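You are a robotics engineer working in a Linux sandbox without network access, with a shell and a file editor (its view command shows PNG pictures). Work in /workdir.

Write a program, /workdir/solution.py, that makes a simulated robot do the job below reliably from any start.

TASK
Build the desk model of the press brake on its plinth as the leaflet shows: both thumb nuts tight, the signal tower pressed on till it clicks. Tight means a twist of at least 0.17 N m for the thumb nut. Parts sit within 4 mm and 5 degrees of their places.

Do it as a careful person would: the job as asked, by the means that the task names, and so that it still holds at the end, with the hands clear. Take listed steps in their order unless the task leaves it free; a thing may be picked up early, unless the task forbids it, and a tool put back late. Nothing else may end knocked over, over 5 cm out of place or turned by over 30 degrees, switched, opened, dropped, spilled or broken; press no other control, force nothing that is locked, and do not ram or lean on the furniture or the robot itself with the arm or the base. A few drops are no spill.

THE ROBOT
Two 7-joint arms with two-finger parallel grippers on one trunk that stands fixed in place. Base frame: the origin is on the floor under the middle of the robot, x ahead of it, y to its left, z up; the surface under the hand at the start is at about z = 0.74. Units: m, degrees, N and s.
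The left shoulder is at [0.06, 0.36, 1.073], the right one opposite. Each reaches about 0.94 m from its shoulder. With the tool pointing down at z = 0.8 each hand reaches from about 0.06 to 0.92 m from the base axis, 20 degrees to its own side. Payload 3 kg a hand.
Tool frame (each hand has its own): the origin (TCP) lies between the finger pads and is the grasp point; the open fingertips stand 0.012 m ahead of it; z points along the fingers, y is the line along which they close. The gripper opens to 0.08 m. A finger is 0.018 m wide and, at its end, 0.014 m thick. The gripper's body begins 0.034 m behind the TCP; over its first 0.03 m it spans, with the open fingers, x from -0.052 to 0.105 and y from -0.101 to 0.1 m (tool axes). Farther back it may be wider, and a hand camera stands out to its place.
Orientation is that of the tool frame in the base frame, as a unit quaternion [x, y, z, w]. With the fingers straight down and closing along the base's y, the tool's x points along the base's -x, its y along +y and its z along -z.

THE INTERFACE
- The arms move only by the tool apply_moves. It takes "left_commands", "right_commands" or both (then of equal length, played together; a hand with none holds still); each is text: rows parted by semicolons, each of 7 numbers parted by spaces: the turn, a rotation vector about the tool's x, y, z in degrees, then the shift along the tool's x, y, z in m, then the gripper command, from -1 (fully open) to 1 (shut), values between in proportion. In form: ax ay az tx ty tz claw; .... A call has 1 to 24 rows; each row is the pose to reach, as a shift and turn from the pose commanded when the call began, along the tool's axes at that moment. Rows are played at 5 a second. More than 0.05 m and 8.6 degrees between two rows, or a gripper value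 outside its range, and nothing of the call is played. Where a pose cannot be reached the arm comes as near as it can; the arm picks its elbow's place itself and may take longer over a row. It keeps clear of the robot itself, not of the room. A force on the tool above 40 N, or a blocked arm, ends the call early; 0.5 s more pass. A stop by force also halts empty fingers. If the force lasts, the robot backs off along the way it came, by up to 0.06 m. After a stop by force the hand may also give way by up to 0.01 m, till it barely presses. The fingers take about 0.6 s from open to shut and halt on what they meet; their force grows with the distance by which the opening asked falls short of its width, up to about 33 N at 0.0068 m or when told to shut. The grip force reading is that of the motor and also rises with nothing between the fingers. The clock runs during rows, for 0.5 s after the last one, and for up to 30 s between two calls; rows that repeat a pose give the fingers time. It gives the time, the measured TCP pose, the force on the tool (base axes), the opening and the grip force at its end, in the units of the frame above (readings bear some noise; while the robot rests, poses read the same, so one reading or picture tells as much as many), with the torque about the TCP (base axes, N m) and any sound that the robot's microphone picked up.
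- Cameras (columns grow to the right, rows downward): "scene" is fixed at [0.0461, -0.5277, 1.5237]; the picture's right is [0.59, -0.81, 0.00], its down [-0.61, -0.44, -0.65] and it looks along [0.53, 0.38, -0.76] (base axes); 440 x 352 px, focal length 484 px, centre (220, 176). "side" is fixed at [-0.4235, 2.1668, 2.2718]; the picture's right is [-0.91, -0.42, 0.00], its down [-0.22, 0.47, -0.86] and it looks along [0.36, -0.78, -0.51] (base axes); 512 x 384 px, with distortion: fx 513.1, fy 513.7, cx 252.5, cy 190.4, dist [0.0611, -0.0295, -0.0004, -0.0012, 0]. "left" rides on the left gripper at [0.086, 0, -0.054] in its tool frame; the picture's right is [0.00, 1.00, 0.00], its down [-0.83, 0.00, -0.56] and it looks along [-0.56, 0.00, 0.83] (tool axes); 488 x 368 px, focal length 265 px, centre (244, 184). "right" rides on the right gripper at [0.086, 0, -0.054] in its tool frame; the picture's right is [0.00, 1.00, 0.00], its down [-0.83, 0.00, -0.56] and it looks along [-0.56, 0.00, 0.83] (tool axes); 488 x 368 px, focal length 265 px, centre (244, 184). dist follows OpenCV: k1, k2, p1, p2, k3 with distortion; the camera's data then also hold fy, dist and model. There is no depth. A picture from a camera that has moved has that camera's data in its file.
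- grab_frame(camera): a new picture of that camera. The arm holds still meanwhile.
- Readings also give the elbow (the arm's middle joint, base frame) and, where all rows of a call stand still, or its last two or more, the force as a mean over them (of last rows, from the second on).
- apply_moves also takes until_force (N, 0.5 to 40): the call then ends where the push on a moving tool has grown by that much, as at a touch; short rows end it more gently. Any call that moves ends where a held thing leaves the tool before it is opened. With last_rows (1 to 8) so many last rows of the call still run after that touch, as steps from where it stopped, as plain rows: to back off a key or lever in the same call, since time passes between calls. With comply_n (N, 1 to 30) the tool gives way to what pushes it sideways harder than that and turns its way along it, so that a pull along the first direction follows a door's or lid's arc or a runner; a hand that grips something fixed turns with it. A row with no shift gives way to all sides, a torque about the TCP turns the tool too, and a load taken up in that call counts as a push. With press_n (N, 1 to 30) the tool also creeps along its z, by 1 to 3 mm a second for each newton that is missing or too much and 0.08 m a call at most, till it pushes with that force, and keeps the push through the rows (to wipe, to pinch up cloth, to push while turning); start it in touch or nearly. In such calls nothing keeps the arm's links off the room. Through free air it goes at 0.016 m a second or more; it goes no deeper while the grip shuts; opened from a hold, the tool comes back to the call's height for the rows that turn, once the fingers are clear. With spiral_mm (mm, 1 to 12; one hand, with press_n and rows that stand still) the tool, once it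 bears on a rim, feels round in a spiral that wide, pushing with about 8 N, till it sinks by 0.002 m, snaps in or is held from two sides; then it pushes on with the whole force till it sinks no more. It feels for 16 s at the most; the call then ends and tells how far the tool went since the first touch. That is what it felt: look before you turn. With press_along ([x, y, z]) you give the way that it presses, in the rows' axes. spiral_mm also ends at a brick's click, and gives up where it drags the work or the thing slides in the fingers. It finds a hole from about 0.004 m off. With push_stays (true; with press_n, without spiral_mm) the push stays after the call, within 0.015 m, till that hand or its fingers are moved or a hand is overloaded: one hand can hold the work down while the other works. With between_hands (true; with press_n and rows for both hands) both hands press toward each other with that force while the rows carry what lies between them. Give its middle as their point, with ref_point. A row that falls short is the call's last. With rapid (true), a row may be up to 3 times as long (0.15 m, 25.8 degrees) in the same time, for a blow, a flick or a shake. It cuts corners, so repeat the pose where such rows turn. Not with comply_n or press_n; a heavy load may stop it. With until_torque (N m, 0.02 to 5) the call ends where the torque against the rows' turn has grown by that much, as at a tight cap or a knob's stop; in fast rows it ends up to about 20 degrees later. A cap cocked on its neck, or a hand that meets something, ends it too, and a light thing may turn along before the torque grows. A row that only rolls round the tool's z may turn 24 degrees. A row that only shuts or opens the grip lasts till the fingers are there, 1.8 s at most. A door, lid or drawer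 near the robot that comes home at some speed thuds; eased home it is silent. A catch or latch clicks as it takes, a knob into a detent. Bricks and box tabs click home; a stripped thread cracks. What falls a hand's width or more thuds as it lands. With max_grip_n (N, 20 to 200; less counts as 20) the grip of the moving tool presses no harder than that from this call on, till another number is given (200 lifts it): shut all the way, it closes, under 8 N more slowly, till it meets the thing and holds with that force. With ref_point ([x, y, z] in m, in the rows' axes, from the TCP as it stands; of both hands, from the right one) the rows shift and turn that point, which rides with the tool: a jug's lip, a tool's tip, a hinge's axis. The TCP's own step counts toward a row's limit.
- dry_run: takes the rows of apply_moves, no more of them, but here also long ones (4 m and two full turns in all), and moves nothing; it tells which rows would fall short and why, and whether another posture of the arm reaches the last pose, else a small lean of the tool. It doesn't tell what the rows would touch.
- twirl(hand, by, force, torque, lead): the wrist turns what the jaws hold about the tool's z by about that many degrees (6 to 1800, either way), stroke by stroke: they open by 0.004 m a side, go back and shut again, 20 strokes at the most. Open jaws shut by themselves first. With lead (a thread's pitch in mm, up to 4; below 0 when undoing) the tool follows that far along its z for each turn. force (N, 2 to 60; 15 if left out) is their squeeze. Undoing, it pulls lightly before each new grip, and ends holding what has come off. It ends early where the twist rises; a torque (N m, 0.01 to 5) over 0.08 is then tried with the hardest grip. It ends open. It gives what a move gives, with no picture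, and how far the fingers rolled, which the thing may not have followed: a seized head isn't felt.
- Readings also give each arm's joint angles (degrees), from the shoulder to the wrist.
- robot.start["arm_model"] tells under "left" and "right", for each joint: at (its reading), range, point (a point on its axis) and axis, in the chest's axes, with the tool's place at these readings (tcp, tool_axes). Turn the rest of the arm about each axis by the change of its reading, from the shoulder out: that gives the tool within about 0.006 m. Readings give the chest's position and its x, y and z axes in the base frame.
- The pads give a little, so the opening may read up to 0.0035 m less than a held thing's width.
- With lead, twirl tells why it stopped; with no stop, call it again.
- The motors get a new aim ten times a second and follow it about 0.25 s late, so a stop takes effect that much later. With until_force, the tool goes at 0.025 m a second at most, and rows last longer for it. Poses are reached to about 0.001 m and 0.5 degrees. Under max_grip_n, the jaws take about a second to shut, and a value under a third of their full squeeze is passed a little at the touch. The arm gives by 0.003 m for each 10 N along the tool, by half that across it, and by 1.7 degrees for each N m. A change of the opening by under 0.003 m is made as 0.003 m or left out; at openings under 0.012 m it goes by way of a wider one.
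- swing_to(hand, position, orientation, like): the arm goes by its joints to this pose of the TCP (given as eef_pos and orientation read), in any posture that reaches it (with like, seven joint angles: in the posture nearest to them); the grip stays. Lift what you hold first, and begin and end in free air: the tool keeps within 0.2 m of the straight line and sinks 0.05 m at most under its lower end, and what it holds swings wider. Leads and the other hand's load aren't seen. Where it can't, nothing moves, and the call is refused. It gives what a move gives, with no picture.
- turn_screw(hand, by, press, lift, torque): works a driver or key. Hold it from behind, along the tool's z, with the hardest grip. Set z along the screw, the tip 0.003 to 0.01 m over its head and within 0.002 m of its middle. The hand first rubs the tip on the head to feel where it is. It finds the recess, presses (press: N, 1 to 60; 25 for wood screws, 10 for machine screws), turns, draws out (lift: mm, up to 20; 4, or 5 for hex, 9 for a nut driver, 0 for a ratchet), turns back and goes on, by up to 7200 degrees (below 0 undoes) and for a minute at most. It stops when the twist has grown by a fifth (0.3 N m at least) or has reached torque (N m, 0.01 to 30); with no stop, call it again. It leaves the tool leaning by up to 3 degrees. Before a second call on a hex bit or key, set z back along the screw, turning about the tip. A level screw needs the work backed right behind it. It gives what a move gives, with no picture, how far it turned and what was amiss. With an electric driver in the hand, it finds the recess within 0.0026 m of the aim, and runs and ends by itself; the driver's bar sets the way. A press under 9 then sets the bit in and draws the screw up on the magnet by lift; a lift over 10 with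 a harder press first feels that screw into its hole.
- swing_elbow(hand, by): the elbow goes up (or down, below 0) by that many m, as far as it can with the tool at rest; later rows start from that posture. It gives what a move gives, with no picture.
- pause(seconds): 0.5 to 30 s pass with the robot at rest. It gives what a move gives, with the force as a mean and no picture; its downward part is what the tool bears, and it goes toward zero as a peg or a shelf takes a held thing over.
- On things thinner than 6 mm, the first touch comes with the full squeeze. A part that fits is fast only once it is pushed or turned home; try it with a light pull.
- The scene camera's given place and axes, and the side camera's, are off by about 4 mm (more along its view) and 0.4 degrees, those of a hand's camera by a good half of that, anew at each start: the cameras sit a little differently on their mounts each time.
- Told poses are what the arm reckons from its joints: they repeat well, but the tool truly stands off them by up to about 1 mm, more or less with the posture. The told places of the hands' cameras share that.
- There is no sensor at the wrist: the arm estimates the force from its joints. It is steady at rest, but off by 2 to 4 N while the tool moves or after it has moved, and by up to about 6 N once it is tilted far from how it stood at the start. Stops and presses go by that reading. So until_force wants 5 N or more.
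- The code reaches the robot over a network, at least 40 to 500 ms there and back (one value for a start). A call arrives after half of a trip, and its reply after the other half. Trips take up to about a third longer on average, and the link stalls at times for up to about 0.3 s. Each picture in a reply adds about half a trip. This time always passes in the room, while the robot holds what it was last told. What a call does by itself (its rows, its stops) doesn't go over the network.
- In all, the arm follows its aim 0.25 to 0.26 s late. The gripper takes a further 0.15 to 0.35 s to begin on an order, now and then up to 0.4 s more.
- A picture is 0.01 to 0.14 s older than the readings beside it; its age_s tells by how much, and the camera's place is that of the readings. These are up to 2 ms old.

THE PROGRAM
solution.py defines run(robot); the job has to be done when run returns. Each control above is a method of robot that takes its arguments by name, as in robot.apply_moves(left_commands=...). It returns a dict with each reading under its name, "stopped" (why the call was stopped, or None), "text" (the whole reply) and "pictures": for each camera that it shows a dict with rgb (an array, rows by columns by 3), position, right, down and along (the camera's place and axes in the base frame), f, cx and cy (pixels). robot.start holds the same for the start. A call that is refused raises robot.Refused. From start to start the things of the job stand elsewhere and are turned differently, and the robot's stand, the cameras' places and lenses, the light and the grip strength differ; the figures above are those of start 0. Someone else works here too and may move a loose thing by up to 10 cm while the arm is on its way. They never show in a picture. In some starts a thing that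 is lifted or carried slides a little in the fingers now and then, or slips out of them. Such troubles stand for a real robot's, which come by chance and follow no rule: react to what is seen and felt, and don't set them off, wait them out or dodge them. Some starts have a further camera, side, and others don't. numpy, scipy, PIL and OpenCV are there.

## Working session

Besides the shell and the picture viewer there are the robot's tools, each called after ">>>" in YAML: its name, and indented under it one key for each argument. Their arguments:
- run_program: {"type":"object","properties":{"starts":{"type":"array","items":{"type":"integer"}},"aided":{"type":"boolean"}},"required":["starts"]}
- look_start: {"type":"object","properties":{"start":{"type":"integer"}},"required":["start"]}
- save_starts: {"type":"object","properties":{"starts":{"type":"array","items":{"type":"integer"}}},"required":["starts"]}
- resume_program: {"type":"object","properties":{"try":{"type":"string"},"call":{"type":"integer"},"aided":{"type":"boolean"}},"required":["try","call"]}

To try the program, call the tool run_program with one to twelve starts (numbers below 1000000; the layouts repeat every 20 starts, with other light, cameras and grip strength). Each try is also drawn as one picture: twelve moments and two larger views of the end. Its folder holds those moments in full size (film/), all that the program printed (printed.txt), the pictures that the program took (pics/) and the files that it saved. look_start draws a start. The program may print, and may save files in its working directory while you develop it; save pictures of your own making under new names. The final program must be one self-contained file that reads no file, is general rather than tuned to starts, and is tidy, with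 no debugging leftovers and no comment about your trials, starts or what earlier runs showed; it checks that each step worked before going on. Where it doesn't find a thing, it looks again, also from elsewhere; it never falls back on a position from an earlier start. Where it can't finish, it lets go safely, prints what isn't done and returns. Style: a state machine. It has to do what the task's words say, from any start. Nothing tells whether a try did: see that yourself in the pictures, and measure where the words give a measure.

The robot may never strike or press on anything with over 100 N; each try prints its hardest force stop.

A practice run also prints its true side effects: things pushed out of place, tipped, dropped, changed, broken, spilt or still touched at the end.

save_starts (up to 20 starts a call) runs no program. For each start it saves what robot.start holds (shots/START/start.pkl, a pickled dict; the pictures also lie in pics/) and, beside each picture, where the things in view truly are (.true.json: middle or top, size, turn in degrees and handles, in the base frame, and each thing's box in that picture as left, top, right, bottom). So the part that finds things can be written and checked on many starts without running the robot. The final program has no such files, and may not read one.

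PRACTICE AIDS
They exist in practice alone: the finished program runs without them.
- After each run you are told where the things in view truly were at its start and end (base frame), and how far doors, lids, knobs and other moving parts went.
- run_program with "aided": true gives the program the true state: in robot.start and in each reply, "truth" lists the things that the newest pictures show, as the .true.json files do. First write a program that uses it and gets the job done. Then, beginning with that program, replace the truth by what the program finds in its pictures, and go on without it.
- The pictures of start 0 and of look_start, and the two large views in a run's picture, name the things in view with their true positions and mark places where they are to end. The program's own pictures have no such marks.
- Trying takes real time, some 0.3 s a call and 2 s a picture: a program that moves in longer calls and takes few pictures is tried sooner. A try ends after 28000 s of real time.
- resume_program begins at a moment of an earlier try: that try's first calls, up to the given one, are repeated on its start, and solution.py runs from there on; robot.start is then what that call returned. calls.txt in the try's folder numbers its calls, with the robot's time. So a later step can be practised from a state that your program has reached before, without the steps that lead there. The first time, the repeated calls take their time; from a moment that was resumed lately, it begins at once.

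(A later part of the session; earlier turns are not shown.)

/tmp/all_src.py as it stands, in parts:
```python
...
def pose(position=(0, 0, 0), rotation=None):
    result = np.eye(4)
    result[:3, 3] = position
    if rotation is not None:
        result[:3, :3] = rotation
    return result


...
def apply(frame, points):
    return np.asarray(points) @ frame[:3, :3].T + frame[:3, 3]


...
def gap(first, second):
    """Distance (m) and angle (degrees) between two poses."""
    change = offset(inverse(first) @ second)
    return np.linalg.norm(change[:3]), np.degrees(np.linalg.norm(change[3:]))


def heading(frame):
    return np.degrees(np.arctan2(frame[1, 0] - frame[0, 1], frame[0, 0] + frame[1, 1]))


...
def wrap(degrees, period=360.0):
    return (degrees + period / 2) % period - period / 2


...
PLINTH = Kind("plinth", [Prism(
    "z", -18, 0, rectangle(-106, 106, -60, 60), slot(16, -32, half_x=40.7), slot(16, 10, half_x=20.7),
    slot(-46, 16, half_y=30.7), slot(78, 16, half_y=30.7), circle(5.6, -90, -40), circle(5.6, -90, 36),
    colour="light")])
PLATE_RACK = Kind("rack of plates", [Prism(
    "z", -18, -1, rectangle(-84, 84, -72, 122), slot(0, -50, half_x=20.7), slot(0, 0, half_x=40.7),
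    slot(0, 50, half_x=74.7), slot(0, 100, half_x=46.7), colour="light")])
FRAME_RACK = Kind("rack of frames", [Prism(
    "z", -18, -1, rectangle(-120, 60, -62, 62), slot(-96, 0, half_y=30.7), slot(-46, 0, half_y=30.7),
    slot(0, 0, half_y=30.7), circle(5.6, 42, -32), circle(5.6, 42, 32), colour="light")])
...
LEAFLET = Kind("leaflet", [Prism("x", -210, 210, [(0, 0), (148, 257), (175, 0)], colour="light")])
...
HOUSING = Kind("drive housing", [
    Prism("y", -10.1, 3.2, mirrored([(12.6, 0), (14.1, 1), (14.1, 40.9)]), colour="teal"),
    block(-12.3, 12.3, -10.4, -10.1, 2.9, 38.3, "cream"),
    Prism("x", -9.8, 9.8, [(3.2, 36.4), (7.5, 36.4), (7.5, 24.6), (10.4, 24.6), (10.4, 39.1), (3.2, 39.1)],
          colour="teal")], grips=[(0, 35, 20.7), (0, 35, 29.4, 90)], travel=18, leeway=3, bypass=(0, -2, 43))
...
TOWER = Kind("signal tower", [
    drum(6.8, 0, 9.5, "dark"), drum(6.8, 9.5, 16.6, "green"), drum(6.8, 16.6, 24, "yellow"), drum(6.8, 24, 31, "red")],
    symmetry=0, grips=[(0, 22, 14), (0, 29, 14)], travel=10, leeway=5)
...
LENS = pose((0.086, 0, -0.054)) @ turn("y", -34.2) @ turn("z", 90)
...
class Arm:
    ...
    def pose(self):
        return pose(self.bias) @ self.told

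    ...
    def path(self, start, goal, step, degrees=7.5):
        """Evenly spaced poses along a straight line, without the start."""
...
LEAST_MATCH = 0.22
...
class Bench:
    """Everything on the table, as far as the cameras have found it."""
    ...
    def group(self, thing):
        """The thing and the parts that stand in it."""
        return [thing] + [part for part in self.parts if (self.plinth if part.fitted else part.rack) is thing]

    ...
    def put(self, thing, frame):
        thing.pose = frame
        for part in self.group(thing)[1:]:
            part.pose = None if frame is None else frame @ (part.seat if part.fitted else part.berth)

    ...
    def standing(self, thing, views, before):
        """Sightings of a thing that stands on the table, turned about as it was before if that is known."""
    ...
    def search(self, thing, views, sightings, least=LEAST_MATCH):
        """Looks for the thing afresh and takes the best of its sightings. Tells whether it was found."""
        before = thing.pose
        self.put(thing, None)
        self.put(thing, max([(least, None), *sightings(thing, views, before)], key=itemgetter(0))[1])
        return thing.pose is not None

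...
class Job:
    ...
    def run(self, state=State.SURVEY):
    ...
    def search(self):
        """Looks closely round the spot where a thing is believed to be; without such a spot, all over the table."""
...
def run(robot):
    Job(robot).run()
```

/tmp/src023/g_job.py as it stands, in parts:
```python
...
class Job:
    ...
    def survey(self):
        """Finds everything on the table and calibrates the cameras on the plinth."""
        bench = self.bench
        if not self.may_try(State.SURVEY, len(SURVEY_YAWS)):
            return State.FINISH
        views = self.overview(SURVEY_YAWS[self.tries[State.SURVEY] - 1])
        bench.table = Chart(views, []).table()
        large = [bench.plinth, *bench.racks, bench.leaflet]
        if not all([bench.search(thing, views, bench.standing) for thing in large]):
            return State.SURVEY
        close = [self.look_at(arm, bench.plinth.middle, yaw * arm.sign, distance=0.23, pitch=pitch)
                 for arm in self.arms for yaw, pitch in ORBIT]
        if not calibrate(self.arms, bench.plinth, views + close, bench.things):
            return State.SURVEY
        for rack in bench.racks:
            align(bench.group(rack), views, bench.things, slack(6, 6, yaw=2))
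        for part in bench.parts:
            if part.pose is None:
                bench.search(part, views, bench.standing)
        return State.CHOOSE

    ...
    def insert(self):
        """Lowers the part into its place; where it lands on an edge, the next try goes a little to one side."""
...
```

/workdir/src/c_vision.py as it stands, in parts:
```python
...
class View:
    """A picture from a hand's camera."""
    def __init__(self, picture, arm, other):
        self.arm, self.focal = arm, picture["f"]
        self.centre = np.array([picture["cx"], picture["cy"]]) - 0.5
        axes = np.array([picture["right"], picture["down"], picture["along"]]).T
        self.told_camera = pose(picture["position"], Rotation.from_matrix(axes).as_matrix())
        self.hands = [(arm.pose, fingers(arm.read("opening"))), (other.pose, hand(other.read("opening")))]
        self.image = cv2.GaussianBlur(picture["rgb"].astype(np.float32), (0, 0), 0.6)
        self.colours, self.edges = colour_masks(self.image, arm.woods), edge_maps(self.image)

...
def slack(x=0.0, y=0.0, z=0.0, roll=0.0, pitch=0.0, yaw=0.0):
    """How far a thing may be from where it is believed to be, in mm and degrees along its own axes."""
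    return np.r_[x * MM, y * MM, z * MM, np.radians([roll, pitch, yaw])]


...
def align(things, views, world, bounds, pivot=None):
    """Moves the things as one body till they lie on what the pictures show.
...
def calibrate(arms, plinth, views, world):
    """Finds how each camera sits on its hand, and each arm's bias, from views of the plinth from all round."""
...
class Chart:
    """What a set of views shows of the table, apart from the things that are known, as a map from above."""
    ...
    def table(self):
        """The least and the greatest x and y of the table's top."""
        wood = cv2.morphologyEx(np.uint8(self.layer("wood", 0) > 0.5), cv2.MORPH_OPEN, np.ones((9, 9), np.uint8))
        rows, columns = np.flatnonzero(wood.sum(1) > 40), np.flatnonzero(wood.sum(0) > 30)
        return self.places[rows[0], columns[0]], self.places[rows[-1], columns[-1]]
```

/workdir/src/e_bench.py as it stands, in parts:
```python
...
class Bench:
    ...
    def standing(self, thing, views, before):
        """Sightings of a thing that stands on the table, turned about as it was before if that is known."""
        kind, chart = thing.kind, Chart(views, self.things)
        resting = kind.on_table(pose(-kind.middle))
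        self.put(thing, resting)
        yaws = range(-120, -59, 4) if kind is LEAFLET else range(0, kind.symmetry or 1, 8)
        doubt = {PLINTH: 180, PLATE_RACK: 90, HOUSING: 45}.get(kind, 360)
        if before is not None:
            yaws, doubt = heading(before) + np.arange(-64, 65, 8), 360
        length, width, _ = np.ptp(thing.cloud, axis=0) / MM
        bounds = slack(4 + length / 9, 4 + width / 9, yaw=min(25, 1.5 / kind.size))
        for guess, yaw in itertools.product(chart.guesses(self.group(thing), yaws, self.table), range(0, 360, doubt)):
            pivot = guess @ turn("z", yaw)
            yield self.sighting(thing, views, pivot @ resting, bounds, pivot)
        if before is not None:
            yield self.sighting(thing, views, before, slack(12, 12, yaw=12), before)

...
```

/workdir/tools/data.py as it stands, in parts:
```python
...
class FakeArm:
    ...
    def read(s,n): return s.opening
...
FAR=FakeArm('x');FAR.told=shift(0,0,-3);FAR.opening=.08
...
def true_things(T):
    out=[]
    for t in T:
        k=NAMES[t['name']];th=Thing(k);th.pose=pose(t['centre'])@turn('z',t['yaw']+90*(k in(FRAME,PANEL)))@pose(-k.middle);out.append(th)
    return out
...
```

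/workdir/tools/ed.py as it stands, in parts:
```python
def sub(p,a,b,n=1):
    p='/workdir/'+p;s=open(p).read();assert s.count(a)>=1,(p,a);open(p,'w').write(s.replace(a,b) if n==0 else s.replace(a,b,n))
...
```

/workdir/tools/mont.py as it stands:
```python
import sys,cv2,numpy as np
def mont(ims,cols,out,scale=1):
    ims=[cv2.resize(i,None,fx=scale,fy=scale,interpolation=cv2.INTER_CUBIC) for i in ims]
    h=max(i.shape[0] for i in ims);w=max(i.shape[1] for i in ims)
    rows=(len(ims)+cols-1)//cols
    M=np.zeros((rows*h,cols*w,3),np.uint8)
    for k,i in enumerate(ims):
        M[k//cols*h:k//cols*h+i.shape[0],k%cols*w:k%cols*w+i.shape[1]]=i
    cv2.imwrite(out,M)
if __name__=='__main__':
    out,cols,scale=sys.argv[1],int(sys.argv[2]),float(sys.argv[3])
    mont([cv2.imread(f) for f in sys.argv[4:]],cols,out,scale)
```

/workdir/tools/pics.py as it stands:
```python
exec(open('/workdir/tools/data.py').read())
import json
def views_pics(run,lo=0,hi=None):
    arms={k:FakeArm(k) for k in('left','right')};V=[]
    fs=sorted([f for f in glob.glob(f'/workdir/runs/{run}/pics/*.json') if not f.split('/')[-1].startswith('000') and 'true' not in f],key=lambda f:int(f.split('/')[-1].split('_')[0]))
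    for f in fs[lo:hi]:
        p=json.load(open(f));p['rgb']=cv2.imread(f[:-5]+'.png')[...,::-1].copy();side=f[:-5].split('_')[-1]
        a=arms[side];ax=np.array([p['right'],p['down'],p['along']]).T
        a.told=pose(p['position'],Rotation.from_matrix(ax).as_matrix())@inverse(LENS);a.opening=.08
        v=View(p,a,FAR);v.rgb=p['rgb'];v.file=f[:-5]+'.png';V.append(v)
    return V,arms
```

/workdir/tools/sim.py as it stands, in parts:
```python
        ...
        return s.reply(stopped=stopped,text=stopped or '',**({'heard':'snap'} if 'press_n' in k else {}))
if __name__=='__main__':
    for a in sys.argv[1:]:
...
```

View /workdir/view/v.png

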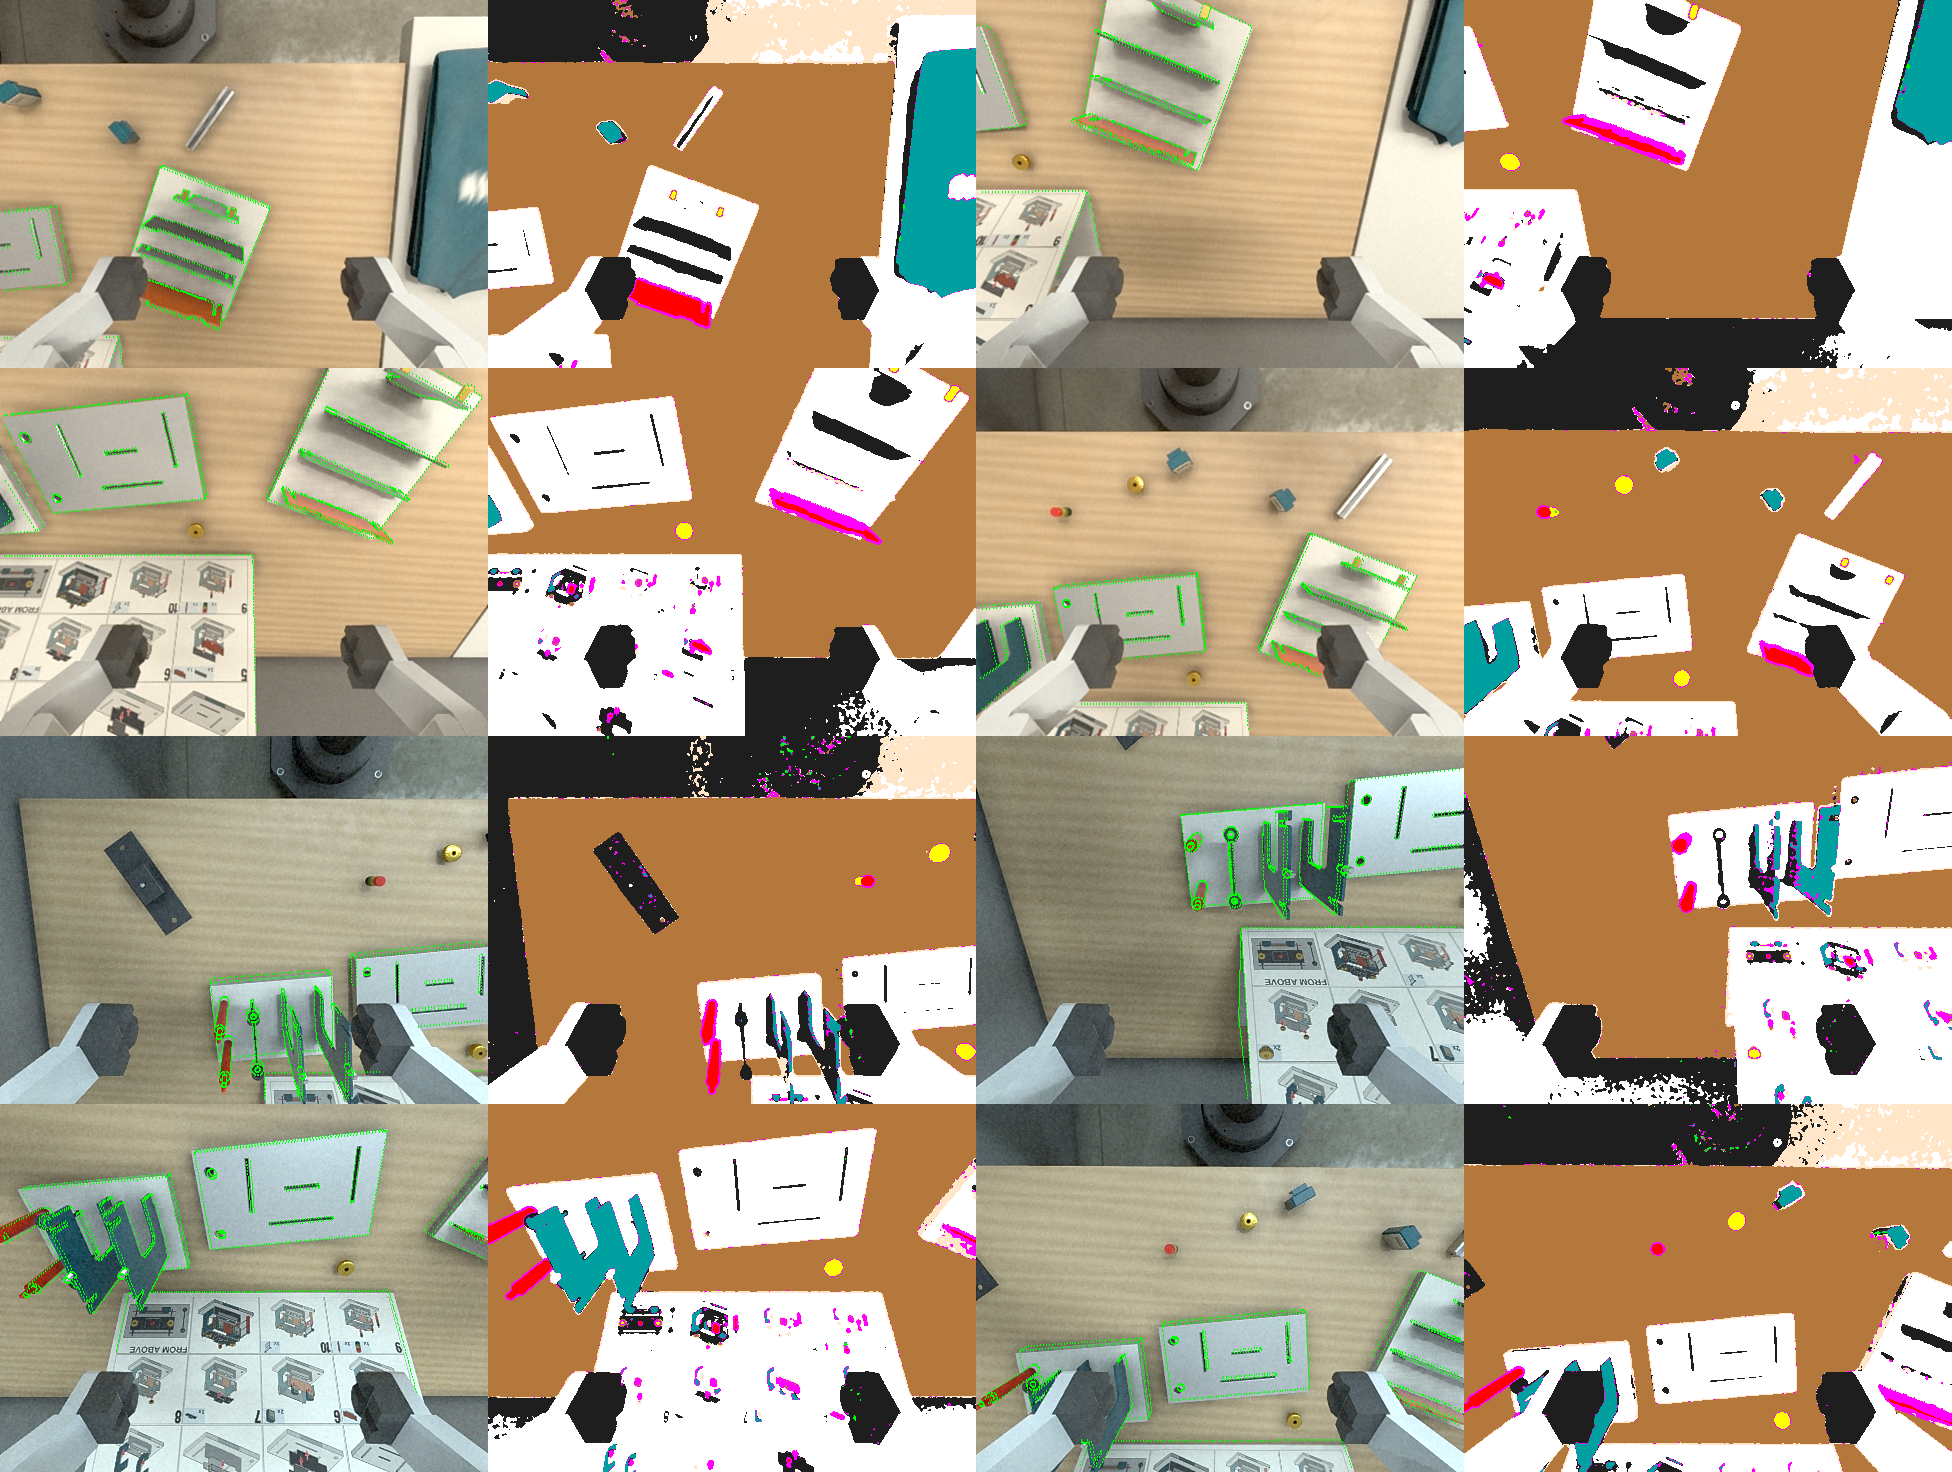

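```bash
cd /workdir && cat > tools/surv.py <<'E'
exec(open('/workdir/tools/data.py').read())
import json,time
cv2.setNumThreads(1)
def load(run,n,seed):
    arms={k:FakeArm(k) for k in('left','right')};V=[];rng=np.random.default_rng(seed)
    P={k:(np.exp(rng.normal(0,.05,3)+rng.uniform(-.35,.3)),rng.uniform(0,3),rng.uniform(.01,.8)) for k in arms}
    fs=sorted([f for f in glob.glob(f'/workdir/runs/{run}/pics/*.json') if not f.split('/')[-1].startswith('000') and 'true' not in f],key=lambda f:int(f.split('/')[-1].split('_')[0]))
    for f in fs[:n]:
        p=json.load(open(f));im=cv2.imread(f[:-5]+'.png')[...,::-1].copy();side=f[:-5].split('_')[-1]
        if seed:
            g,nz,bl=P[side];im=np.clip(cv2.GaussianBlur(im*g,(0,0),bl)+rng.normal(0,nz,im.shape),0,255).astype(np.uint8)
        p['rgb']=im
        a=arms[side];ax=np.array([p['right'],p['down'],p['along']]).T
        a.told=pose(p['position'],Rotation.from_matrix(ax).as_matrix())@inverse(LENS);a.opening=.08
        v=View(p,a,FAR);v.rgb=p['rgb'];V.append(v)
    return V,arms
def truth(st):
    T={}
    for f in glob.glob(f'/workdir/shots/{st%20}/pics/*.true.json'):
        for t in json.load(open(f))['things']: T[t['name'],tuple(t['centre'])]=t
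    return true_things(T.values())
def right(b,t,p,T):
    if t.kind in(LEAFLET,TOWER): return None
    if t in b.racks: q=b.group(t)[1];k=q.kind;p=p@q.berth
    else: k=t.kind
    return any(u.kind is k and np.linalg.norm(u.middle-apply(p,k.middle))<.008 and abs(wrap(heading(p)-heading(u.pose),k.symmetry or .01))<8 for u in T)
def survey(run,seed=0):
    V,arms=load(run,18,seed);T=truth(int(run.split('start')[1]));out=[]
    b=Bench();views=V[:8];b.table=Chart(views,[]).table()
    def find(t):
        S=list(b.standing(t,views,None));s,p=max(S,key=itemgetter(0));ok=[right(b,t,q,T) for _,q in S]
        if ok[0] is None: ok=[gap(p,q)[0]<(.03 if t.kind is LEAFLET else .008) for _,q in S]
        good=max([x for (x,_),o in zip(S,ok) if o],default=0);bad=max([x for (x,_),o in zip(S,ok) if not o],default=0)
        out.append('%s%s %d:%.0f/%.0f'%('!!' if good<=max(bad,LEAST_MATCH) else '?' if good<bad*1.15 else '',t.kind.name.split()[-1][:5],sum(ok),good*100,bad*100));b.put(t,p if s>LEAST_MATCH else None)
    for t in [b.plinth,*b.racks,b.leaflet]: find(t)
    out.append('cal' if calibrate(list(arms.values()),b.plinth,V,b.things) else '!!CAL')
    for r in b.racks: align(b.group(r),views,b.things,slack(6,6,yaw=2))
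    for t in b.parts:
        if t.pose is None: find(t)
    print(run,*out,flush=True);return b,V
if __name__=='__main__':
    runs=[d.split('/')[-1] for d in sorted(glob.glob('/workdir/runs/02[1-9]*'),reverse=True)]
    for r in eval('runs[%s]'%sys.argv[1]): survey(r,int(sys.argv[2])*int(r.split('start')[1]))
E
export OMP_NUM_THREADS=1 OPENBLAS_NUM_THREADS=1; (timeout 570 python tools/surv.py 0::2 0 > /tmp/s0.txt 2>&1 &) ; timeout 570 python tools/surv.py 1::2 0 > /tmp/s1.txt 2>&1; cat /tmp/s0.txt /tmp/s1.txt
```

```text
024_start231 plint 3:65/38 plate 2:61/43 frame 1:54/25 leafl 3:59/0 cal die 1:78/66 housi 2:64/40 housi 1:59/40 cover 3:88/0 nut 2:80/7 nut 1:77/7 tower 1:45/0
024_start229 plint 3:63/38 plate 2:67/36 frame 1:43/21 leafl 3:68/0 cal die 1:63/29 housi 4:56/35 housi 2:56/35 cover 2:77/41 nut 2:82/11 nut 1:77/11 tower 1:54/3
024_start227 plint 3:68/37 plate 2:65/42 frame 1:57/16 leafl 3:63/0 cal die 1:78/26 housi 2:54/41 housi 1:53/34 cover 2:83/52 nut 2:80/3 nut 1:76/3 tower 1:58/0
024_start225 plint 2:58/35 plate 2:61/40 frame 1:56/22 leafl 3:58/0 cal die 1:75/35 housi 2:60/47 housi 1:55/38 cover 2:83/54 nut 2:75/4 nut 1:73/4 tower 1:32/1
024_start223 plint 2:51/34 plate 2:66/35 frame 1:43/28 leafl 3:69/0 cal die 1:67/36 housi 2:56/40 housi 1:52/34 cover 2:88/61 nut 2:85/4 nut 1:81/4 tower 1:61/2
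024_start221 plint 3:58/36 plate 2:58/44 frame 1:49/18 leafl 2:56/26 cal die 1:65/30 housi 3:54/33 housi 1:39/33 cover 3:82/0 nut 2:81/7 nut 1:77/7 tower 1:39/0
023_start219 plint 2:71/40 plate 3:69/45 frame 1:67/25 leafl 3:72/0 cal die 1:61/45 housi 3:52/33 housi 2:48/30 cover 3:78/0 nut 2:78/12 nut 1:76/12 tower 1:53/0
023_start213 plint 3:73/43 plate 3:68/45 frame 1:61/23 leafl 3:68/0 cal die 1:69/30 housi 3:65/39 housi 1:63/39 cover 2:85/60 nut 2:84/6 nut 1:81/6 tower 1:55/0
023_start211 plint 3:72/42 plate 2:62/45 frame 1:53/25 leafl 3:62/0 cal die 1:82/68 housi 3:56/42 housi 2:54/27 cover 3:75/0 nut 2:77/8 nut 1:77/8 tower 1:45/0
023_start209 plint 3:60/34 plate 2:66/34 frame 2:53/12 leafl 3:62/0 cal die 1:58/31 housi 3:57/36 housi 2:55/29 cover 2:77/49 nut 2:82/11 nut 1:76/11 tower 1:54/2
023_start206 plint 3:63/37 plate 1:74/41 frame 1:64/21 leafl 3:68/0 cal die 1:63/37 housi 4:65/34 housi 2:55/34 cover 2:88/56 nut 2:85/8 nut 1:82/10 tower 1:59/1
023_start203 plint 2:59/33 plate 2:77/38 frame 2:54/23 leafl 2:62/30 cal die 1:68/28 housi 2:49/33 housi 1:44/32 cover 2:82/52 nut 2:84/5 nut 1:79/5 tower 1:57/0
022_start197 plint 3:49/29 plate 2:63/37 frame 1:36/20 leafl 2:53/37 cal die 1:62/30 housi 3:51/32 housi 2:50/31 cover 2:76/46 nut 2:78/16 nut 1:76/16 tower 1:53/2
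022_start195 plint 3:71/41 plate 3:72/41 frame 1:56/26 leafl 3:63/0 cal die 1:47/32 housi 3:62/46 housi 1:56/46 cover 3:80/0 nut 2:83/5 nut 1:77/5 tower 1:42/0
022_start192 plint 3:58/34 plate 2:58/36 frame 1:61/20 leafl 3:62/0 cal die 1:73/59 housi 3:56/42 housi 2:49/30 cover 3:79/0 nut 2:78/7 nut 1:77/9 tower 1:56/0
022_start188 plint 3:71/42 plate 2:69/37 frame 1:62/25 leafl 3:64/0 cal die 1:68/37 housi 4:62/36 housi 2:61/36 cover 2:88/61 nut 2:81/7 nut 1:80/7 tower 1:58/3
022_start185 plint 3:57/31 plate 2:50/35 frame 1:62/22 leafl 3:63/0 cal die 1:75/37 housi 3:55/42 housi 1:50/42 cover 3:84/0 nut 2:81/4 nut 1:78/4 tower 1:37/0
024_start230 plint 3:60/33 plate 1:59/35 frame 1:54/16 leafl 2:61/46 cal die 1:61/51 housi 4:57/35 housi 2:57/30 cover 2:79/52 nut 2:81/13 nut 1:79/13 tower 1:57/1
024_start228 plint 3:78/46 plate 2:75/41 frame 1:62/27 leafl 3:66/0 cal die 1:70/40 housi 3:63/47 housi 1:62/47 cover 2:83/61 nut 2:83/7 nut 1:80/7 tower 1:61/0
024_start226 plint 2:58/35 plate 2:57/35 frame 1:57/20 leafl 3:62/0 cal die 1:61/35 housi 3:59/39 housi 1:50/39 cover 3:83/0 nut 2:82/6 nut 1:77/6 tower 1:47/0
024_start224 plint 2:52/30 plate 3:52/39 frame 1:43/25 leafl 3:59/0 cal die 2:64/43 housi 3:51/33 housi 1:38/30 cover 2:82/54 nut 2:74/7 nut 1:64/7 tower 1:48/1
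024_start222 plint 3:67/37 plate 1:69/39 frame 2:48/21 leafl 2:54/34 cal die 1:58/26 housi 3:58/34 housi 1:54/33 cover 2:71/48 nut 2:76/11 nut 1:68/11 tower 1:53/1
024_start220 plint 3:65/41 plate 3:57/40 frame 1:47/16 leafl 2:61/39 cal die 1:49/36 housi 3:57/37 housi 2:55/32 cover 2:80/47 nut 2:81/9 nut 1:77/9 tower 1:52/1
023_start218 plint 3:49/26 plate 2:44/37 frame 1:45/22 leafl 3:59/0 cal die 1:50/30 housi 2:58/39 housi 1:56/35 cover 3:77/0 nut 2:77/13 nut 1:70/13 tower 1:47/0
023_start212 plint 3:61/34 plate 2:59/34 frame 1:53/22 leafl 3:56/0 cal die 2:68/33 housi 4:53/32 housi 2:50/26 cover 2:78/48 nut 2:75/6 nut 1:72/6 tower 1:52/1
023_start210 plint 2:66/36 plate 1:65/41 frame 1:53/21 leafl 3:54/0 cal die 1:68/53 housi 3:58/39 housi 2:51/33 cover 3:75/0 nut 2:76/14 nut 1:73/14 tower 1:59/0
023_start207 plint 3:76/40 plate 2:71/43 frame 1:61/16 leafl 3:68/0 cal die 2:80/27 housi 2:57/42 housi 1:51/33 cover 3:83/0 nut 2:82/4 nut 1:76/4 tower 1:59/5
023_start204 plint 2:74/45 plate 3:63/44 frame 1:65/30 leafl 3:72/0 cal die 1:64/48 housi 2:55/43 housi 1:46/39 cover 2:83/49 nut 2:85/7 nut 1:78/7 tower 1:59/1
023_start202 plint 2:75/41 plate 2:72/50 frame 2:64/25 leafl 3:72/0 cal die 1:63/31 housi 3:71/46 housi 1:66/46 cover 3:83/0 nut 2:80/10 nut 1:79/22 tower 1:61/0
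022_start196 plint 3:53/32 plate 2:57/42 frame 1:58/28 leafl 3:56/0 cal die 1:66/37 housi 3:55/35 housi 2:52/27 cover 2:79/54 nut 2:76/8 nut 1:74/8 tower 1:56/0
022_start194 plint 3:67/36 plate 2:61/42 frame 1:56/34 leafl 3:66/0 cal die 1:60/26 housi 4:56/29 housi 2:50/29 cover 2:79/50 nut 2:80/15 nut 1:78/15 tower 1:53/0
022_start189 plint 3:60/33 plate 2:60/33 frame 1:51/38 leafl 3:63/0 cal die 1:63/40 housi 4:59/35 housi 2:58/29 cover 3:81/0 nut 2:83/11 nut 1:75/11 tower 1:52/2
022_start187 plint 2:59/33 plate 1:63/37 frame 1:46/13 leafl 3:70/0 cal die 1:64/52 housi 2:51/38 housi 1:47/32 cover 3:74/0 nut 2:76/4 nut 1:69/4 tower 1:54/0
022_start183 plint 3:63/34 plate 2:61/31 frame 1:50/21 leafl 2:63/21 cal die 1:60/30 housi 2:44/29 housi 1:39/27 cover 2:75/52 nut 2:76/3 nut 1:73/3 tower 1:46/1
```

```bash
cd /workdir && python - <<'E'
import sys;sys.path.insert(0,'tools')
from ed import *
sub('src/e_bench.py','{PLINTH: 180, PLATE_RACK: 90, HOUSING: 45}','{PLINTH: 180, PLATE_RACK: 90, FRAME_RACK: 90, HOUSING: 45}')
sub('src/g_job.py','large = [bench.plinth, *bench.racks, bench.leaflet]','large = [bench.leaflet, bench.plinth, *bench.racks]')
sub('tools/surv.py','[b.plinth,*b.racks,b.leaflet]','[b.leaflet,b.plinth,*b.racks]')
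E
export OMP_NUM_THREADS=1 OPENBLAS_NUM_THREADS=1; (timeout 570 python tools/surv.py 0::2 1 > /tmp/s0.txt 2>&1 &) ; timeout 570 python tools/surv.py 1::2 1 > /tmp/s1.txt 2>&1; cat /tmp/s0.txt /tmp/s1.txt
```

```text
024_start231 leafl 3:57/0 plint 3:63/36 plate 2:60/45 frame 1:49/23 cal die 1:75/63 housi 2:61/47 housi 1:57/47 cover 2:81/55 nut 2:77/8 nut 1:74/8 tower 1:44/0
024_start229 leafl 2:67/18 plint 3:64/39 plate 2:67/36 frame 2:45/22 cal die 1:63/33 housi 4:57/36 housi 2:56/35 cover 2:77/44 nut 2:82/12 nut 1:77/12 tower 1:53/2
024_start227 leafl 2:60/40 plint 3:67/38 plate 2:64/42 frame 2:52/28 cal die 1:73/62 housi 2:51/33 housi 1:51/31 cover 3:79/0 nut 2:74/4 nut 1:73/4 tower 1:55/0
024_start225 leafl 3:56/0 plint 3:57/34 plate 2:54/36 frame 2:57/20 cal die 1:64/37 housi 3:56/35 housi 1:51/35 cover 3:82/0 nut 2:71/4 nut 1:70/4 tower 1:25/1
024_start223 !!leafl 2:16/13 plint 2:48/32 plate 2:64/35 frame 1:37/25 cal die 1:66/29 housi 3:53/34 housi 2:48/30 cover 2:83/57 nut 2:83/4 nut 1:79/4 tower 1:60/1
024_start221 leafl 3:44/0 plint 3:55/33 plate 2:52/39 frame 2:44/17 cal die 1:62/26 housi 4:50/31 housi 2:38/28 cover 3:79/0 nut 2:77/5 nut 1:68/5 tower 1:33/0
023_start219 leafl 3:71/0 plint 2:69/40 plate 3:65/45 frame 1:67/25 cal ?die 1:49/45 housi 4:49/30 housi 2:46/30 cover 2:77/48 nut 2:77/12 nut 1:75/12 tower 1:50/0
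023_start213 leafl 3:65/0 plint 3:70/42 plate 2:63/41 frame 2:58/22 cal die 1:60/36 housi 3:62/33 housi 1:56/32 cover 2:73/52 nut 2:80/5 nut 1:77/5 tower 1:52/0
023_start211 leafl 3:61/0 plint 3:70/40 plate 2:55/39 frame 1:53/28 cal die 1:72/60 housi 3:55/42 housi 2:54/31 cover 3:76/0 nut 2:74/7 nut 1:71/7 tower 1:40/0
023_start209 leafl 2:60/12 plint 3:56/31 plate 2:59/30 frame 2:48/20 cal die 1:55/32 housi 3:52/32 housi 2:51/28 cover 2:69/48 nut 2:77/9 nut 1:69/9 tower 1:49/1
023_start206 leafl 1:46/14 plint 3:63/38 plate 1:72/43 frame 1:58/24 cal die 1:57/33 housi 3:61/41 housi 2:52/31 cover 3:82/0 nut 2:81/9 nut 1:79/12 tower 1:56/1
023_start203 !!leafl 1:16/14 plint 2:57/30 plate 2:72/35 frame 2:54/25 cal die 1:59/29 housi 2:48/32 housi 1:43/30 cover 2:80/51 nut 2:81/4 nut 1:78/4 tower 1:53/10
022_start197 leafl 1:52/12 plint 3:49/28 plate 2:57/33 frame 3:37/18 cal die 1:58/33 housi 3:49/32 housi 2:47/28 cover 3:73/0 nut 2:74/15 nut 1:73/15 tower 1:50/3
022_start195 leafl 3:59/0 plint 3:68/38 plate 2:72/40 frame 1:50/20 cal die 1:46/26 housi 3:58/41 housi 1:54/41 cover 3:74/0 nut 2:79/4 nut 1:72/4 tower 1:39/0
022_start192 leafl 2:61/17 plint 3:57/36 plate 2:56/34 frame 1:60/26 cal die 1:69/57 housi 3:55/40 housi 2:50/29 cover 3:77/0 nut 2:75/7 nut 1:74/7 tower 1:55/0
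022_start188 leafl 1:62/21 plint 3:71/42 plate 2:68/37 frame 1:62/33 cal die 1:68/39 housi 4:62/39 housi 2:61/34 cover 3:88/0 nut 2:81/7 nut 1:80/7 tower 1:58/1
022_start185 leafl 3:62/0 plint 3:57/31 plate 2:50/35 frame 1:62/20 cal die 1:74/37 housi 3:54/42 housi 1:49/42 cover 3:84/0 nut 2:81/4 nut 1:78/4 tower 1:38/0
024_start230 leafl 3:57/0 plint 3:59/32 plate 1:56/34 frame 1:55/17 cal die 1:58/48 housi 4:56/36 housi 2:54/31 cover 2:80/53 nut 2:81/13 nut 1:78/13 tower 1:55/1
024_start228 leafl 1:65/22 plint 3:78/47 plate 2:75/40 frame 1:63/27 cal die 1:71/44 housi 4:64/38 housi 2:62/34 cover 2:80/63 nut 2:83/8 nut 1:80/8 tower 1:61/0
024_start226 !!leafl 3:14/0 plint 2:58/35 plate 2:57/35 frame 1:55/26 cal ?die 1:61/57 housi 4:58/33 housi 2:50/30 cover 3:81/0 nut 2:82/7 nut 1:76/7 tower 1:47/0
024_start224 !!leafl 1:15/14 plint 2:48/27 plate 3:48/36 frame 1:38/21 cal die 1:58/44 housi 4:47/29 housi 2:33/25 cover 2:77/48 nut 2:68/5 nut 1:60/5 tower 1:44/1
024_start222 leafl 2:54/11 plint 3:67/38 plate 1:70/41 frame 3:49/19 cal die 1:57/29 housi 3:59/35 housi 1:54/33 cover 3:72/0 nut 2:77/11 nut 1:66/11 tower 1:53/1
024_start220 leafl 2:61/40 plint 3:65/40 plate 3:55/37 frame 1:46/25 cal die 1:48/36 housi 4:57/35 housi 2:55/30 cover 2:79/46 nut 2:80/8 nut 1:75/8 tower 1:52/0
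023_start218 leafl 1:60/14 plint 3:49/26 plate 2:45/36 frame 1:45/22 cal die 1:48/32 housi 2:59/41 housi 1:56/33 cover 3:75/0 nut 2:76/13 nut 1:70/13 tower 1:47/0
023_start212 leafl 3:54/0 plint 3:60/34 plate 2:59/35 frame 1:48/21 cal die 1:67/54 housi 3:50/38 housi 2:48/25 cover 3:73/0 nut 2:70/6 nut 1:68/6 tower 1:50/2
023_start210 leafl 3:52/0 plint 2:65/44 plate 1:64/40 frame 1:51/20 cal die 2:65/21 housi 3:55/38 housi 2:49/28 cover 2:72/41 nut 2:71/13 nut 1:67/13 tower 1:58/0
023_start207 leafl 3:68/0 plint 3:76/41 plate 2:71/44 frame 1:59/27 cal die 1:77/29 housi 2:56/39 housi 1:52/33 cover 3:81/0 nut 2:79/5 nut 1:76/5 tower 1:57/7
023_start204 !!leafl 3:20/0 plint 3:74/45 plate 3:61/44 frame 1:65/29 cal ?die 1:64/56 housi 3:54/34 housi 1:45/33 cover 2:80/50 nut 2:85/7 nut 1:79/7 tower 1:59/12
023_start202 leafl 3:67/0 plint 2:75/40 plate 3:71/40 frame 2:62/21 cal die 1:64/30 housi 3:69/39 housi 1:63/36 cover 3:81/0 nut 2:80/9 nut 1:75/9 tower 1:59/0
022_start196 leafl 3:54/0 plint 3:52/32 plate 2:57/42 frame 1:54/24 cal die 1:66/37 housi 3:54/33 housi 1:51/30 cover 2:76/54 nut 2:73/8 nut 1:71/8 tower 1:53/0
022_start194 leafl 3:65/0 plint 3:65/36 plate 2:55/38 frame 1:55/25 cal die 1:56/36 housi 3:52/38 housi 1:48/38 cover 2:76/54 nut 2:79/15 nut 1:75/15 tower 1:49/1
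022_start189 leafl 2:63/17 plint 3:60/34 plate 2:62/34 frame 3:51/25 cal die 1:62/39 housi 3:59/36 housi 2:56/34 cover 2:74/51 nut 2:82/11 nut 1:76/11 tower 1:51/3
022_start187 leafl 3:70/0 plint 2:59/37 plate 2:60/37 frame 2:45/18 cal die 1:60/50 housi 2:49/31 housi 1:45/30 cover 3:71/0 nut 2:74/4 nut 1:70/4 tower 1:51/1
022_start183 !!leafl 2:18/15 plint 3:62/35 plate 2:58/31 frame 1:51/26 cal die 1:54/39 housi 2:43/29 housi 1:38/27 cover 2:72/52 nut 2:74/4 nut 1:70/4 tower 1:45/10
```

```bash
cd /workdir && python - <<'E'
import sys;sys.path.insert(0,'tools')
from ed import *
sub('src/g_job.py','large = [bench.leaflet, bench.plinth, *bench.racks]','large = [bench.plinth, *bench.racks, bench.leaflet]')
sub('tools/surv.py','[b.leaflet,b.plinth,*b.racks]','[b.plinth,*b.racks,b.leaflet]')
E
export OMP_NUM_THREADS=1 OPENBLAS_NUM_THREADS=1; (timeout 570 python tools/surv.py 0::2 3 > /tmp/s0.txt 2>&1 &) ; timeout 570 python tools/surv.py 1::2 3 > /tmp/s1.txt 2>&1; cat /tmp/s0.txt /tmp/s1.txt | cut -c10-
```

```text
231 plint 3:63/38 plate 2:60/42 frame 1:51/30 leafl 3:58/0 cal die 1:76/65 housi 2:60/46 housi 1:56/46 cover 2:78/50 nut 2:78/7 nut 1:75/7 tower 1:45/0
229 plint 2:63/38 plate 2:62/34 frame 3:44/21 leafl 3:67/0 cal die 1:58/33 housi 3:55/40 housi 1:55/40 cover 2:74/51 nut 2:80/11 nut 1:73/11 tower 1:50/3
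227 plint 3:67/38 plate 2:65/43 frame 1:53/29 leafl 3:60/0 cal die 1:72/27 housi 2:52/36 housi 1:52/31 cover 3:80/0 nut 2:75/4 nut 1:73/4 tower 1:54/0
225 plint 2:55/32 plate 1:55/36 frame 1:51/21 leafl 3:53/0 cal die 1:65/31 housi 3:55/33 housi 1:50/33 cover 2:78/50 nut 2:70/4 nut 1:66/4 tower 1:25/1
223 plint 2:49/33 plate 2:64/35 frame 1:41/24 leafl 3:67/0 cal die 1:64/33 housi 2:53/36 housi 1:50/33 cover 2:87/60 nut 2:84/5 nut 1:80/5 tower 1:61/2
221 plint 3:57/35 plate 2:57/43 frame 1:49/20 leafl 2:55/27 cal die 1:64/30 housi 3:51/36 housi 2:41/32 cover 2:79/48 nut 2:79/6 nut 1:77/6 tower 1:36/0
219 plint 2:70/41 plate 3:69/45 frame 1:65/25 leafl 3:72/0 cal ?die 1:50/44 housi 4:51/32 housi 2:46/28 cover 2:78/49 nut 2:76/13 nut 1:74/13 tower 1:53/0
213 plint 3:73/42 plate 3:69/45 frame 1:62/26 leafl 3:68/0 cal die 1:69/29 housi 3:66/39 housi 1:63/39 cover 2:84/58 nut 2:83/6 nut 1:81/6 tower 1:55/0
211 plint 3:72/42 plate 2:60/44 frame 1:54/27 leafl 3:61/0 cal die 1:82/68 housi 3:57/42 housi 2:55/28 cover 3:76/0 nut 2:78/8 nut 1:77/8 tower 1:45/0
209 plint 3:60/34 plate 2:65/34 frame 2:55/22 leafl 3:62/0 cal die 1:58/34 housi 3:58/37 housi 2:56/31 cover 2:77/50 nut 2:83/10 nut 1:77/10 tower 1:54/2
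206 plint 3:63/38 plate 1:73/43 frame 1:59/25 leafl 3:65/0 cal die 1:60/32 housi 3:62/45 housi 2:53/33 cover 2:83/53 nut 2:84/9 nut 1:82/12 tower 1:57/0
203 plint 2:59/34 plate 2:76/39 frame 2:56/28 leafl 2:62/32 cal die 1:68/33 housi 2:50/35 housi 1:45/33 cover 2:80/54 nut 2:83/5 nut 1:78/5 tower 1:55/0
197 plint 3:49/29 plate 1:63/37 frame 1:35/22 leafl 2:52/36 cal die 1:62/29 housi 3:51/32 housi 1:50/30 cover 2:74/45 nut 2:76/15 nut 1:75/15 tower 1:53/1
195 plint 3:71/41 plate 2:70/39 frame 1:56/27 leafl 3:53/0 cal die 1:45/34 housi 3:58/43 housi 1:55/43 cover 3:78/0 nut 2:82/5 nut 1:75/5 tower 1:40/0
192 plint 3:54/31 plate 1:51/29 frame 1:56/23 leafl 3:57/0 cal die 1:65/52 housi 3:51/38 housi 1:46/38 cover 3:76/0 nut 2:69/7 nut 1:69/7 tower 1:49/0
188 plint 3:70/40 plate 2:68/36 frame 2:58/23 leafl 3:61/0 cal die 1:67/28 housi 4:58/35 housi 2:57/35 cover 3:81/0 nut 2:80/6 nut 1:74/6 tower 1:57/1
185 plint 3:56/30 plate 1:47/33 frame 1:62/23 leafl 3:62/0 cal die 1:70/59 housi 3:52/40 housi 1:49/40 cover 3:84/0 nut 2:80/3 nut 1:76/3 tower 1:31/0
181 plint 3:76/43 plate 3:62/48 frame 1:67/36 leafl 2:73/43 cal die 1:58/49 housi 3:50/34 housi 2:37/31 cover 3:78/0 nut 2:79/8 nut 1:71/8 tower 1:35/0
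178 plint 3:61/33 plate 3:59/45 frame 1:46/23 leafl 3:53/0 cal die 1:48/29 housi 3:56/40 housi 1:54/40 cover 3:65/0 nut 2:71/14 nut 1:70/14 tower 1:52/0
230 plint 3:59/32 plate 1:57/34 frame 1:53/23 leafl 2:60/45 cal die 1:60/49 housi 4:56/36 housi 2:55/36 cover 2:78/51 nut 2:78/13 nut 1:78/13 tower 1:56/1
228 plint 3:78/46 plate 2:75/40 frame 1:62/29 leafl 3:65/0 cal die 2:70/37 housi 4:63/39 housi 2:61/33 cover 2:81/59 nut 2:83/7 nut 1:79/7 tower 1:61/0
226 plint 2:57/35 plate 2:53/32 frame 1:56/27 leafl 2:61/49 cal die 1:56/31 housi 3:56/34 housi 1:48/34 cover 3:81/0 nut 2:81/5 nut 1:76/5 tower 1:46/0
224 plint 2:50/29 plate 3:49/37 frame 1:43/23 leafl 2:58/35 cal die 2:60/39 housi 3:49/37 housi 2:37/28 cover 2:79/53 nut 2:72/6 nut 1:63/6 tower 1:48/1
222 plint 3:67/38 plate 1:70/40 frame 2:50/22 leafl 3:54/0 cal die 1:58/27 housi 3:58/34 housi 1:55/30 cover 2:72/49 nut 2:76/10 nut 1:68/10 tower 1:53/2
220 plint 3:63/38 plate 3:52/36 frame 2:43/18 leafl 3:60/0 cal die 1:45/32 housi 4:54/31 housi 2:52/27 cover 2:75/49 nut 2:77/8 nut 1:73/8 tower 1:49/0
218 plint 3:49/26 plate 2:44/36 frame 1:45/24 leafl 3:59/0 cal die 1:50/34 housi 2:59/48 housi 1:55/32 cover 3:79/0 nut 2:77/13 nut 1:70/13 tower 1:47/0
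212 plint 3:59/32 plate 2:56/32 frame 1:48/18 leafl 3:54/0 cal die 1:64/51 housi 3:49/32 housi 2:47/23 cover 2:76/47 nut 2:70/6 nut 1:67/6 tower 1:48/1
210 plint 3:65/36 plate 1:64/41 frame 1:51/26 leafl 3:55/0 cal die 2:65/25 housi 3:55/38 housi 2:49/31 cover 2:72/49 nut 2:71/14 nut 1:69/14 tower 1:58/0
207 plint 2:73/44 plate 2:64/40 frame 1:52/26 leafl 3:66/0 cal die 1:67/27 housi 2:50/30 housi 1:46/29 cover 2:77/50 nut 2:72/4 nut 1:67/4 tower 1:49/5
204 plint 3:74/44 plate 3:61/43 frame 1:63/29 leafl 3:71/0 cal die 1:65/45 housi 4:54/35 housi 2:45/31 cover 2:81/43 nut 2:84/7 nut 1:78/7 tower 1:60/1
202 plint 2:76/41 plate 2:72/50 frame 2:63/28 leafl 3:72/0 cal die 1:64/36 housi 3:70/41 housi 1:66/38 cover 3:83/0 nut 2:81/10 nut 1:78/19 tower 1:61/0
196 plint 3:55/35 plate 3:55/41 frame 2:58/27 leafl 3:56/0 cal die 1:66/41 housi 3:53/37 housi 2:51/28 cover 2:79/55 nut 2:76/8 nut 1:75/8 tower 1:56/0
194 plint 3:63/35 plate 1:56/38 frame 1:50/24 leafl 3:64/0 cal die 1:55/22 housi 3:50/39 housi 1:47/39 cover 2:73/46 nut 2:73/14 nut 1:71/14 tower 1:47/0
189 plint 3:60/33 plate 2:57/31 frame 2:53/39 leafl 3:62/0 cal die 1:58/42 housi 3:57/44 housi 1:56/44 cover 2:79/49 nut 2:82/11 nut 1:72/11 tower 1:49/5
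187 plint 2:60/35 plate 1:64/39 frame 1:44/22 leafl 3:70/0 cal die 1:63/50 housi 2:50/34 housi 1:47/30 cover 2:69/50 nut 2:77/4 nut 1:64/4 tower 1:52/1
183 plint 2:63/34 plate 2:60/31 frame 1:51/25 leafl 2:51/21 cal die 1:58/33 housi 2:44/28 housi 1:39/27 cover 2:74/52 nut 2:77/3 nut 1:72/3 tower 1:45/1
180 plint 3:65/39 plate 2:60/45 frame 2:51/21 leafl 3:57/0 cal die 1:47/30 housi 3:63/41 housi 2:59/32 cover 2:75/42 nut 2:76/9 nut 1:76/9 tower 1:60/0
```

```bash
cd /workdir && cat > /tmp/mg.py <<'E'
import glob,re,collections,numpy as np
D=collections.defaultdict(list)
for f in sorted(glob.glob('runs/02[23]*/log.txt')):
    segs=re.split(r'\n(?=[A-Z])',open(f).read())
    for i,s in enumerate(segs):
        h=s.split('\n')[0];st=h.split()[0]
        A=[(m[0],float(m[1])*float(m[2])) for m in re.findall(r'align ([a-z ]+) \d+ \[.*?\] e ([\d.]+) c ([\d.]+)',s)]
        tag=f[14:17]+h[h.index('@'):].split()[0] if '@' in h else ''
        if st=='APPROACH' and A: D['recog '+A[0][0]+' / '+' '.join(h.split(' cost')[0].split()[2:-1])].append((A[0][1],tag))
        if st in('AIM','INSPECT') and A and A[0][0]=='plinth': D['model '+st].append((A[0][1],tag))
        if st=='INSPECT' and len(A)>=5: D['seat '+A[-1][0]].append((max(A[-1][1],A[-2][1]),tag))
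        if st=='SEARCH':
            m=re.search(r'search ([a-z ]+) \(array.*\), np.float64\(([\d.]+)\)',s)
            if m: D['search'].append((float(m[2]),tag+m[1]))
for k in sorted(D):
    v=sorted(D[k]);print(k,len(v),'med %.2f'%v[len(v)//2][0],' '.join('%.2f(%s)'%x for x in v[:4]))
E
python /tmp/mg.py
```

```text
model AIM 435 med 0.65 0.47(197@479) 0.48(189@561) 0.49(183@321) 0.50(187@534)
model INSPECT 394 med 0.66 0.47(197@486) 0.48(209@503) 0.49(194@563) 0.50(189@568)
recog back gauge / back gauge 1 med 0.79 0.79(192@96)
recog die / die 29 med 0.69 0.21(210@148) 0.58(183@180) 0.63(219@107) 0.64(194@204)
recog drive housing / drive housing 64 med 0.74 0.33(211@153) 0.52(187@306) 0.53(197@282) 0.54(203@136)
recog fence panel / fence panel 2 med 0.66 0.63(189@629) 0.66(211@685)
recog fence post / fence post 8 med 0.45 0.29(189@519) 0.32(189@506) 0.42(189@534) 0.43(189@552)
recog plinth / bed 13 med 0.74 0.65(197@101) 0.66(207@163) 0.73(194@157) 0.73(212@103)
recog rack of frames / fence panel 23 med 0.81 0.70(187@604) 0.74(197@514) 0.75(210@507) 0.77(209@483)
recog rack of frames / fence post 46 med 0.76 0.65(197@450) 0.70(187@496) 0.70(187@556) 0.71(210@463)
recog rack of frames / side frame 48 med 0.56 0.46(192@184) 0.48(203@186) 0.49(211@196) 0.49(209@138)
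recog rack of plates / back gauge 29 med 0.60 0.17(210@54) 0.18(207@52) 0.31(194@58) 0.32(211@54)
recog rack of plates / bed 24 med 0.65 0.52(183@77) 0.56(188@77) 0.56(187@122) 0.59(219@75)
recog rack of plates / ram 24 med 0.57 0.39(207@273) 0.41(183@237) 0.41(218@150) 0.46(185@266)
recog rack of plates / tie bar 24 med 0.73 0.70(183@258) 0.71(185@287) 0.71(212@194) 0.72(189@200)
recog signal tower / signal tower 27 med 0.66 0.60(194@187) 0.60(187@139) 0.62(188@461) 0.63(185@637)
recog thumb nut / thumb nut 60 med 0.67 0.58(183@397) 0.59(197@134) 0.60(187@367) 0.60(194@416)
recog tie bar / tie bar 1 med 0.66 0.66(185@311)
recog top cover / top cover 25 med 0.76 0.62(187@345) 0.68(197@303) 0.71(183@311) 0.72(181@231)
search 39 med 0.71 0.57(189@509fence post) 0.59(210@160die) 0.60(187@96rack of plates) 0.62(180@260drive housing)
seat back gauge 24 med 0.77 0.67(194@118) 0.69(183@74) 0.72(218@74) 0.73(219@72)
seat bed 37 med 0.78 0.69(185@91) 0.70(183@126) 0.71(212@88) 0.72(183@142)
seat die 24 med 0.68 0.58(187@219) 0.59(183@197) 0.61(212@131) 0.62(210@184)
seat drive housing 48 med 0.68 0.55(187@323) 0.58(180@248) 0.58(219@223) 0.60(218@212)
seat fence panel 23 med 0.64 0.50(197@534) 0.51(203@539) 0.51(219@506) 0.52(218@482)
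seat fence post 47 med 0.73 0.46(189@484) 0.63(187@573) 0.63(187@553) 0.64(185@613)
seat ram 24 med 0.76 0.68(196@174) 0.70(210@238) 0.71(183@255) 0.71(207@293)
seat side frame 48 med 0.77 0.63(183@216) 0.66(187@239) 0.68(185@246) 0.69(183@234)
seat signal tower 23 med 0.77 0.70(219@485) 0.70(187@601) 0.71(185@660) 0.72(212@468)
seat thumb nut 48 med 0.71 0.02(183@500) 0.60(189@402) 0.62(197@446) 0.62(209@406)
seat tie bar 24 med 0.75 0.63(187@303) 0.64(196@195) 0.69(211@285) 0.70(218@190)
seat top cover 24 med 0.75 0.68(197@318) 0.68(212@265) 0.69(209@274) 0.70(187@364)
```

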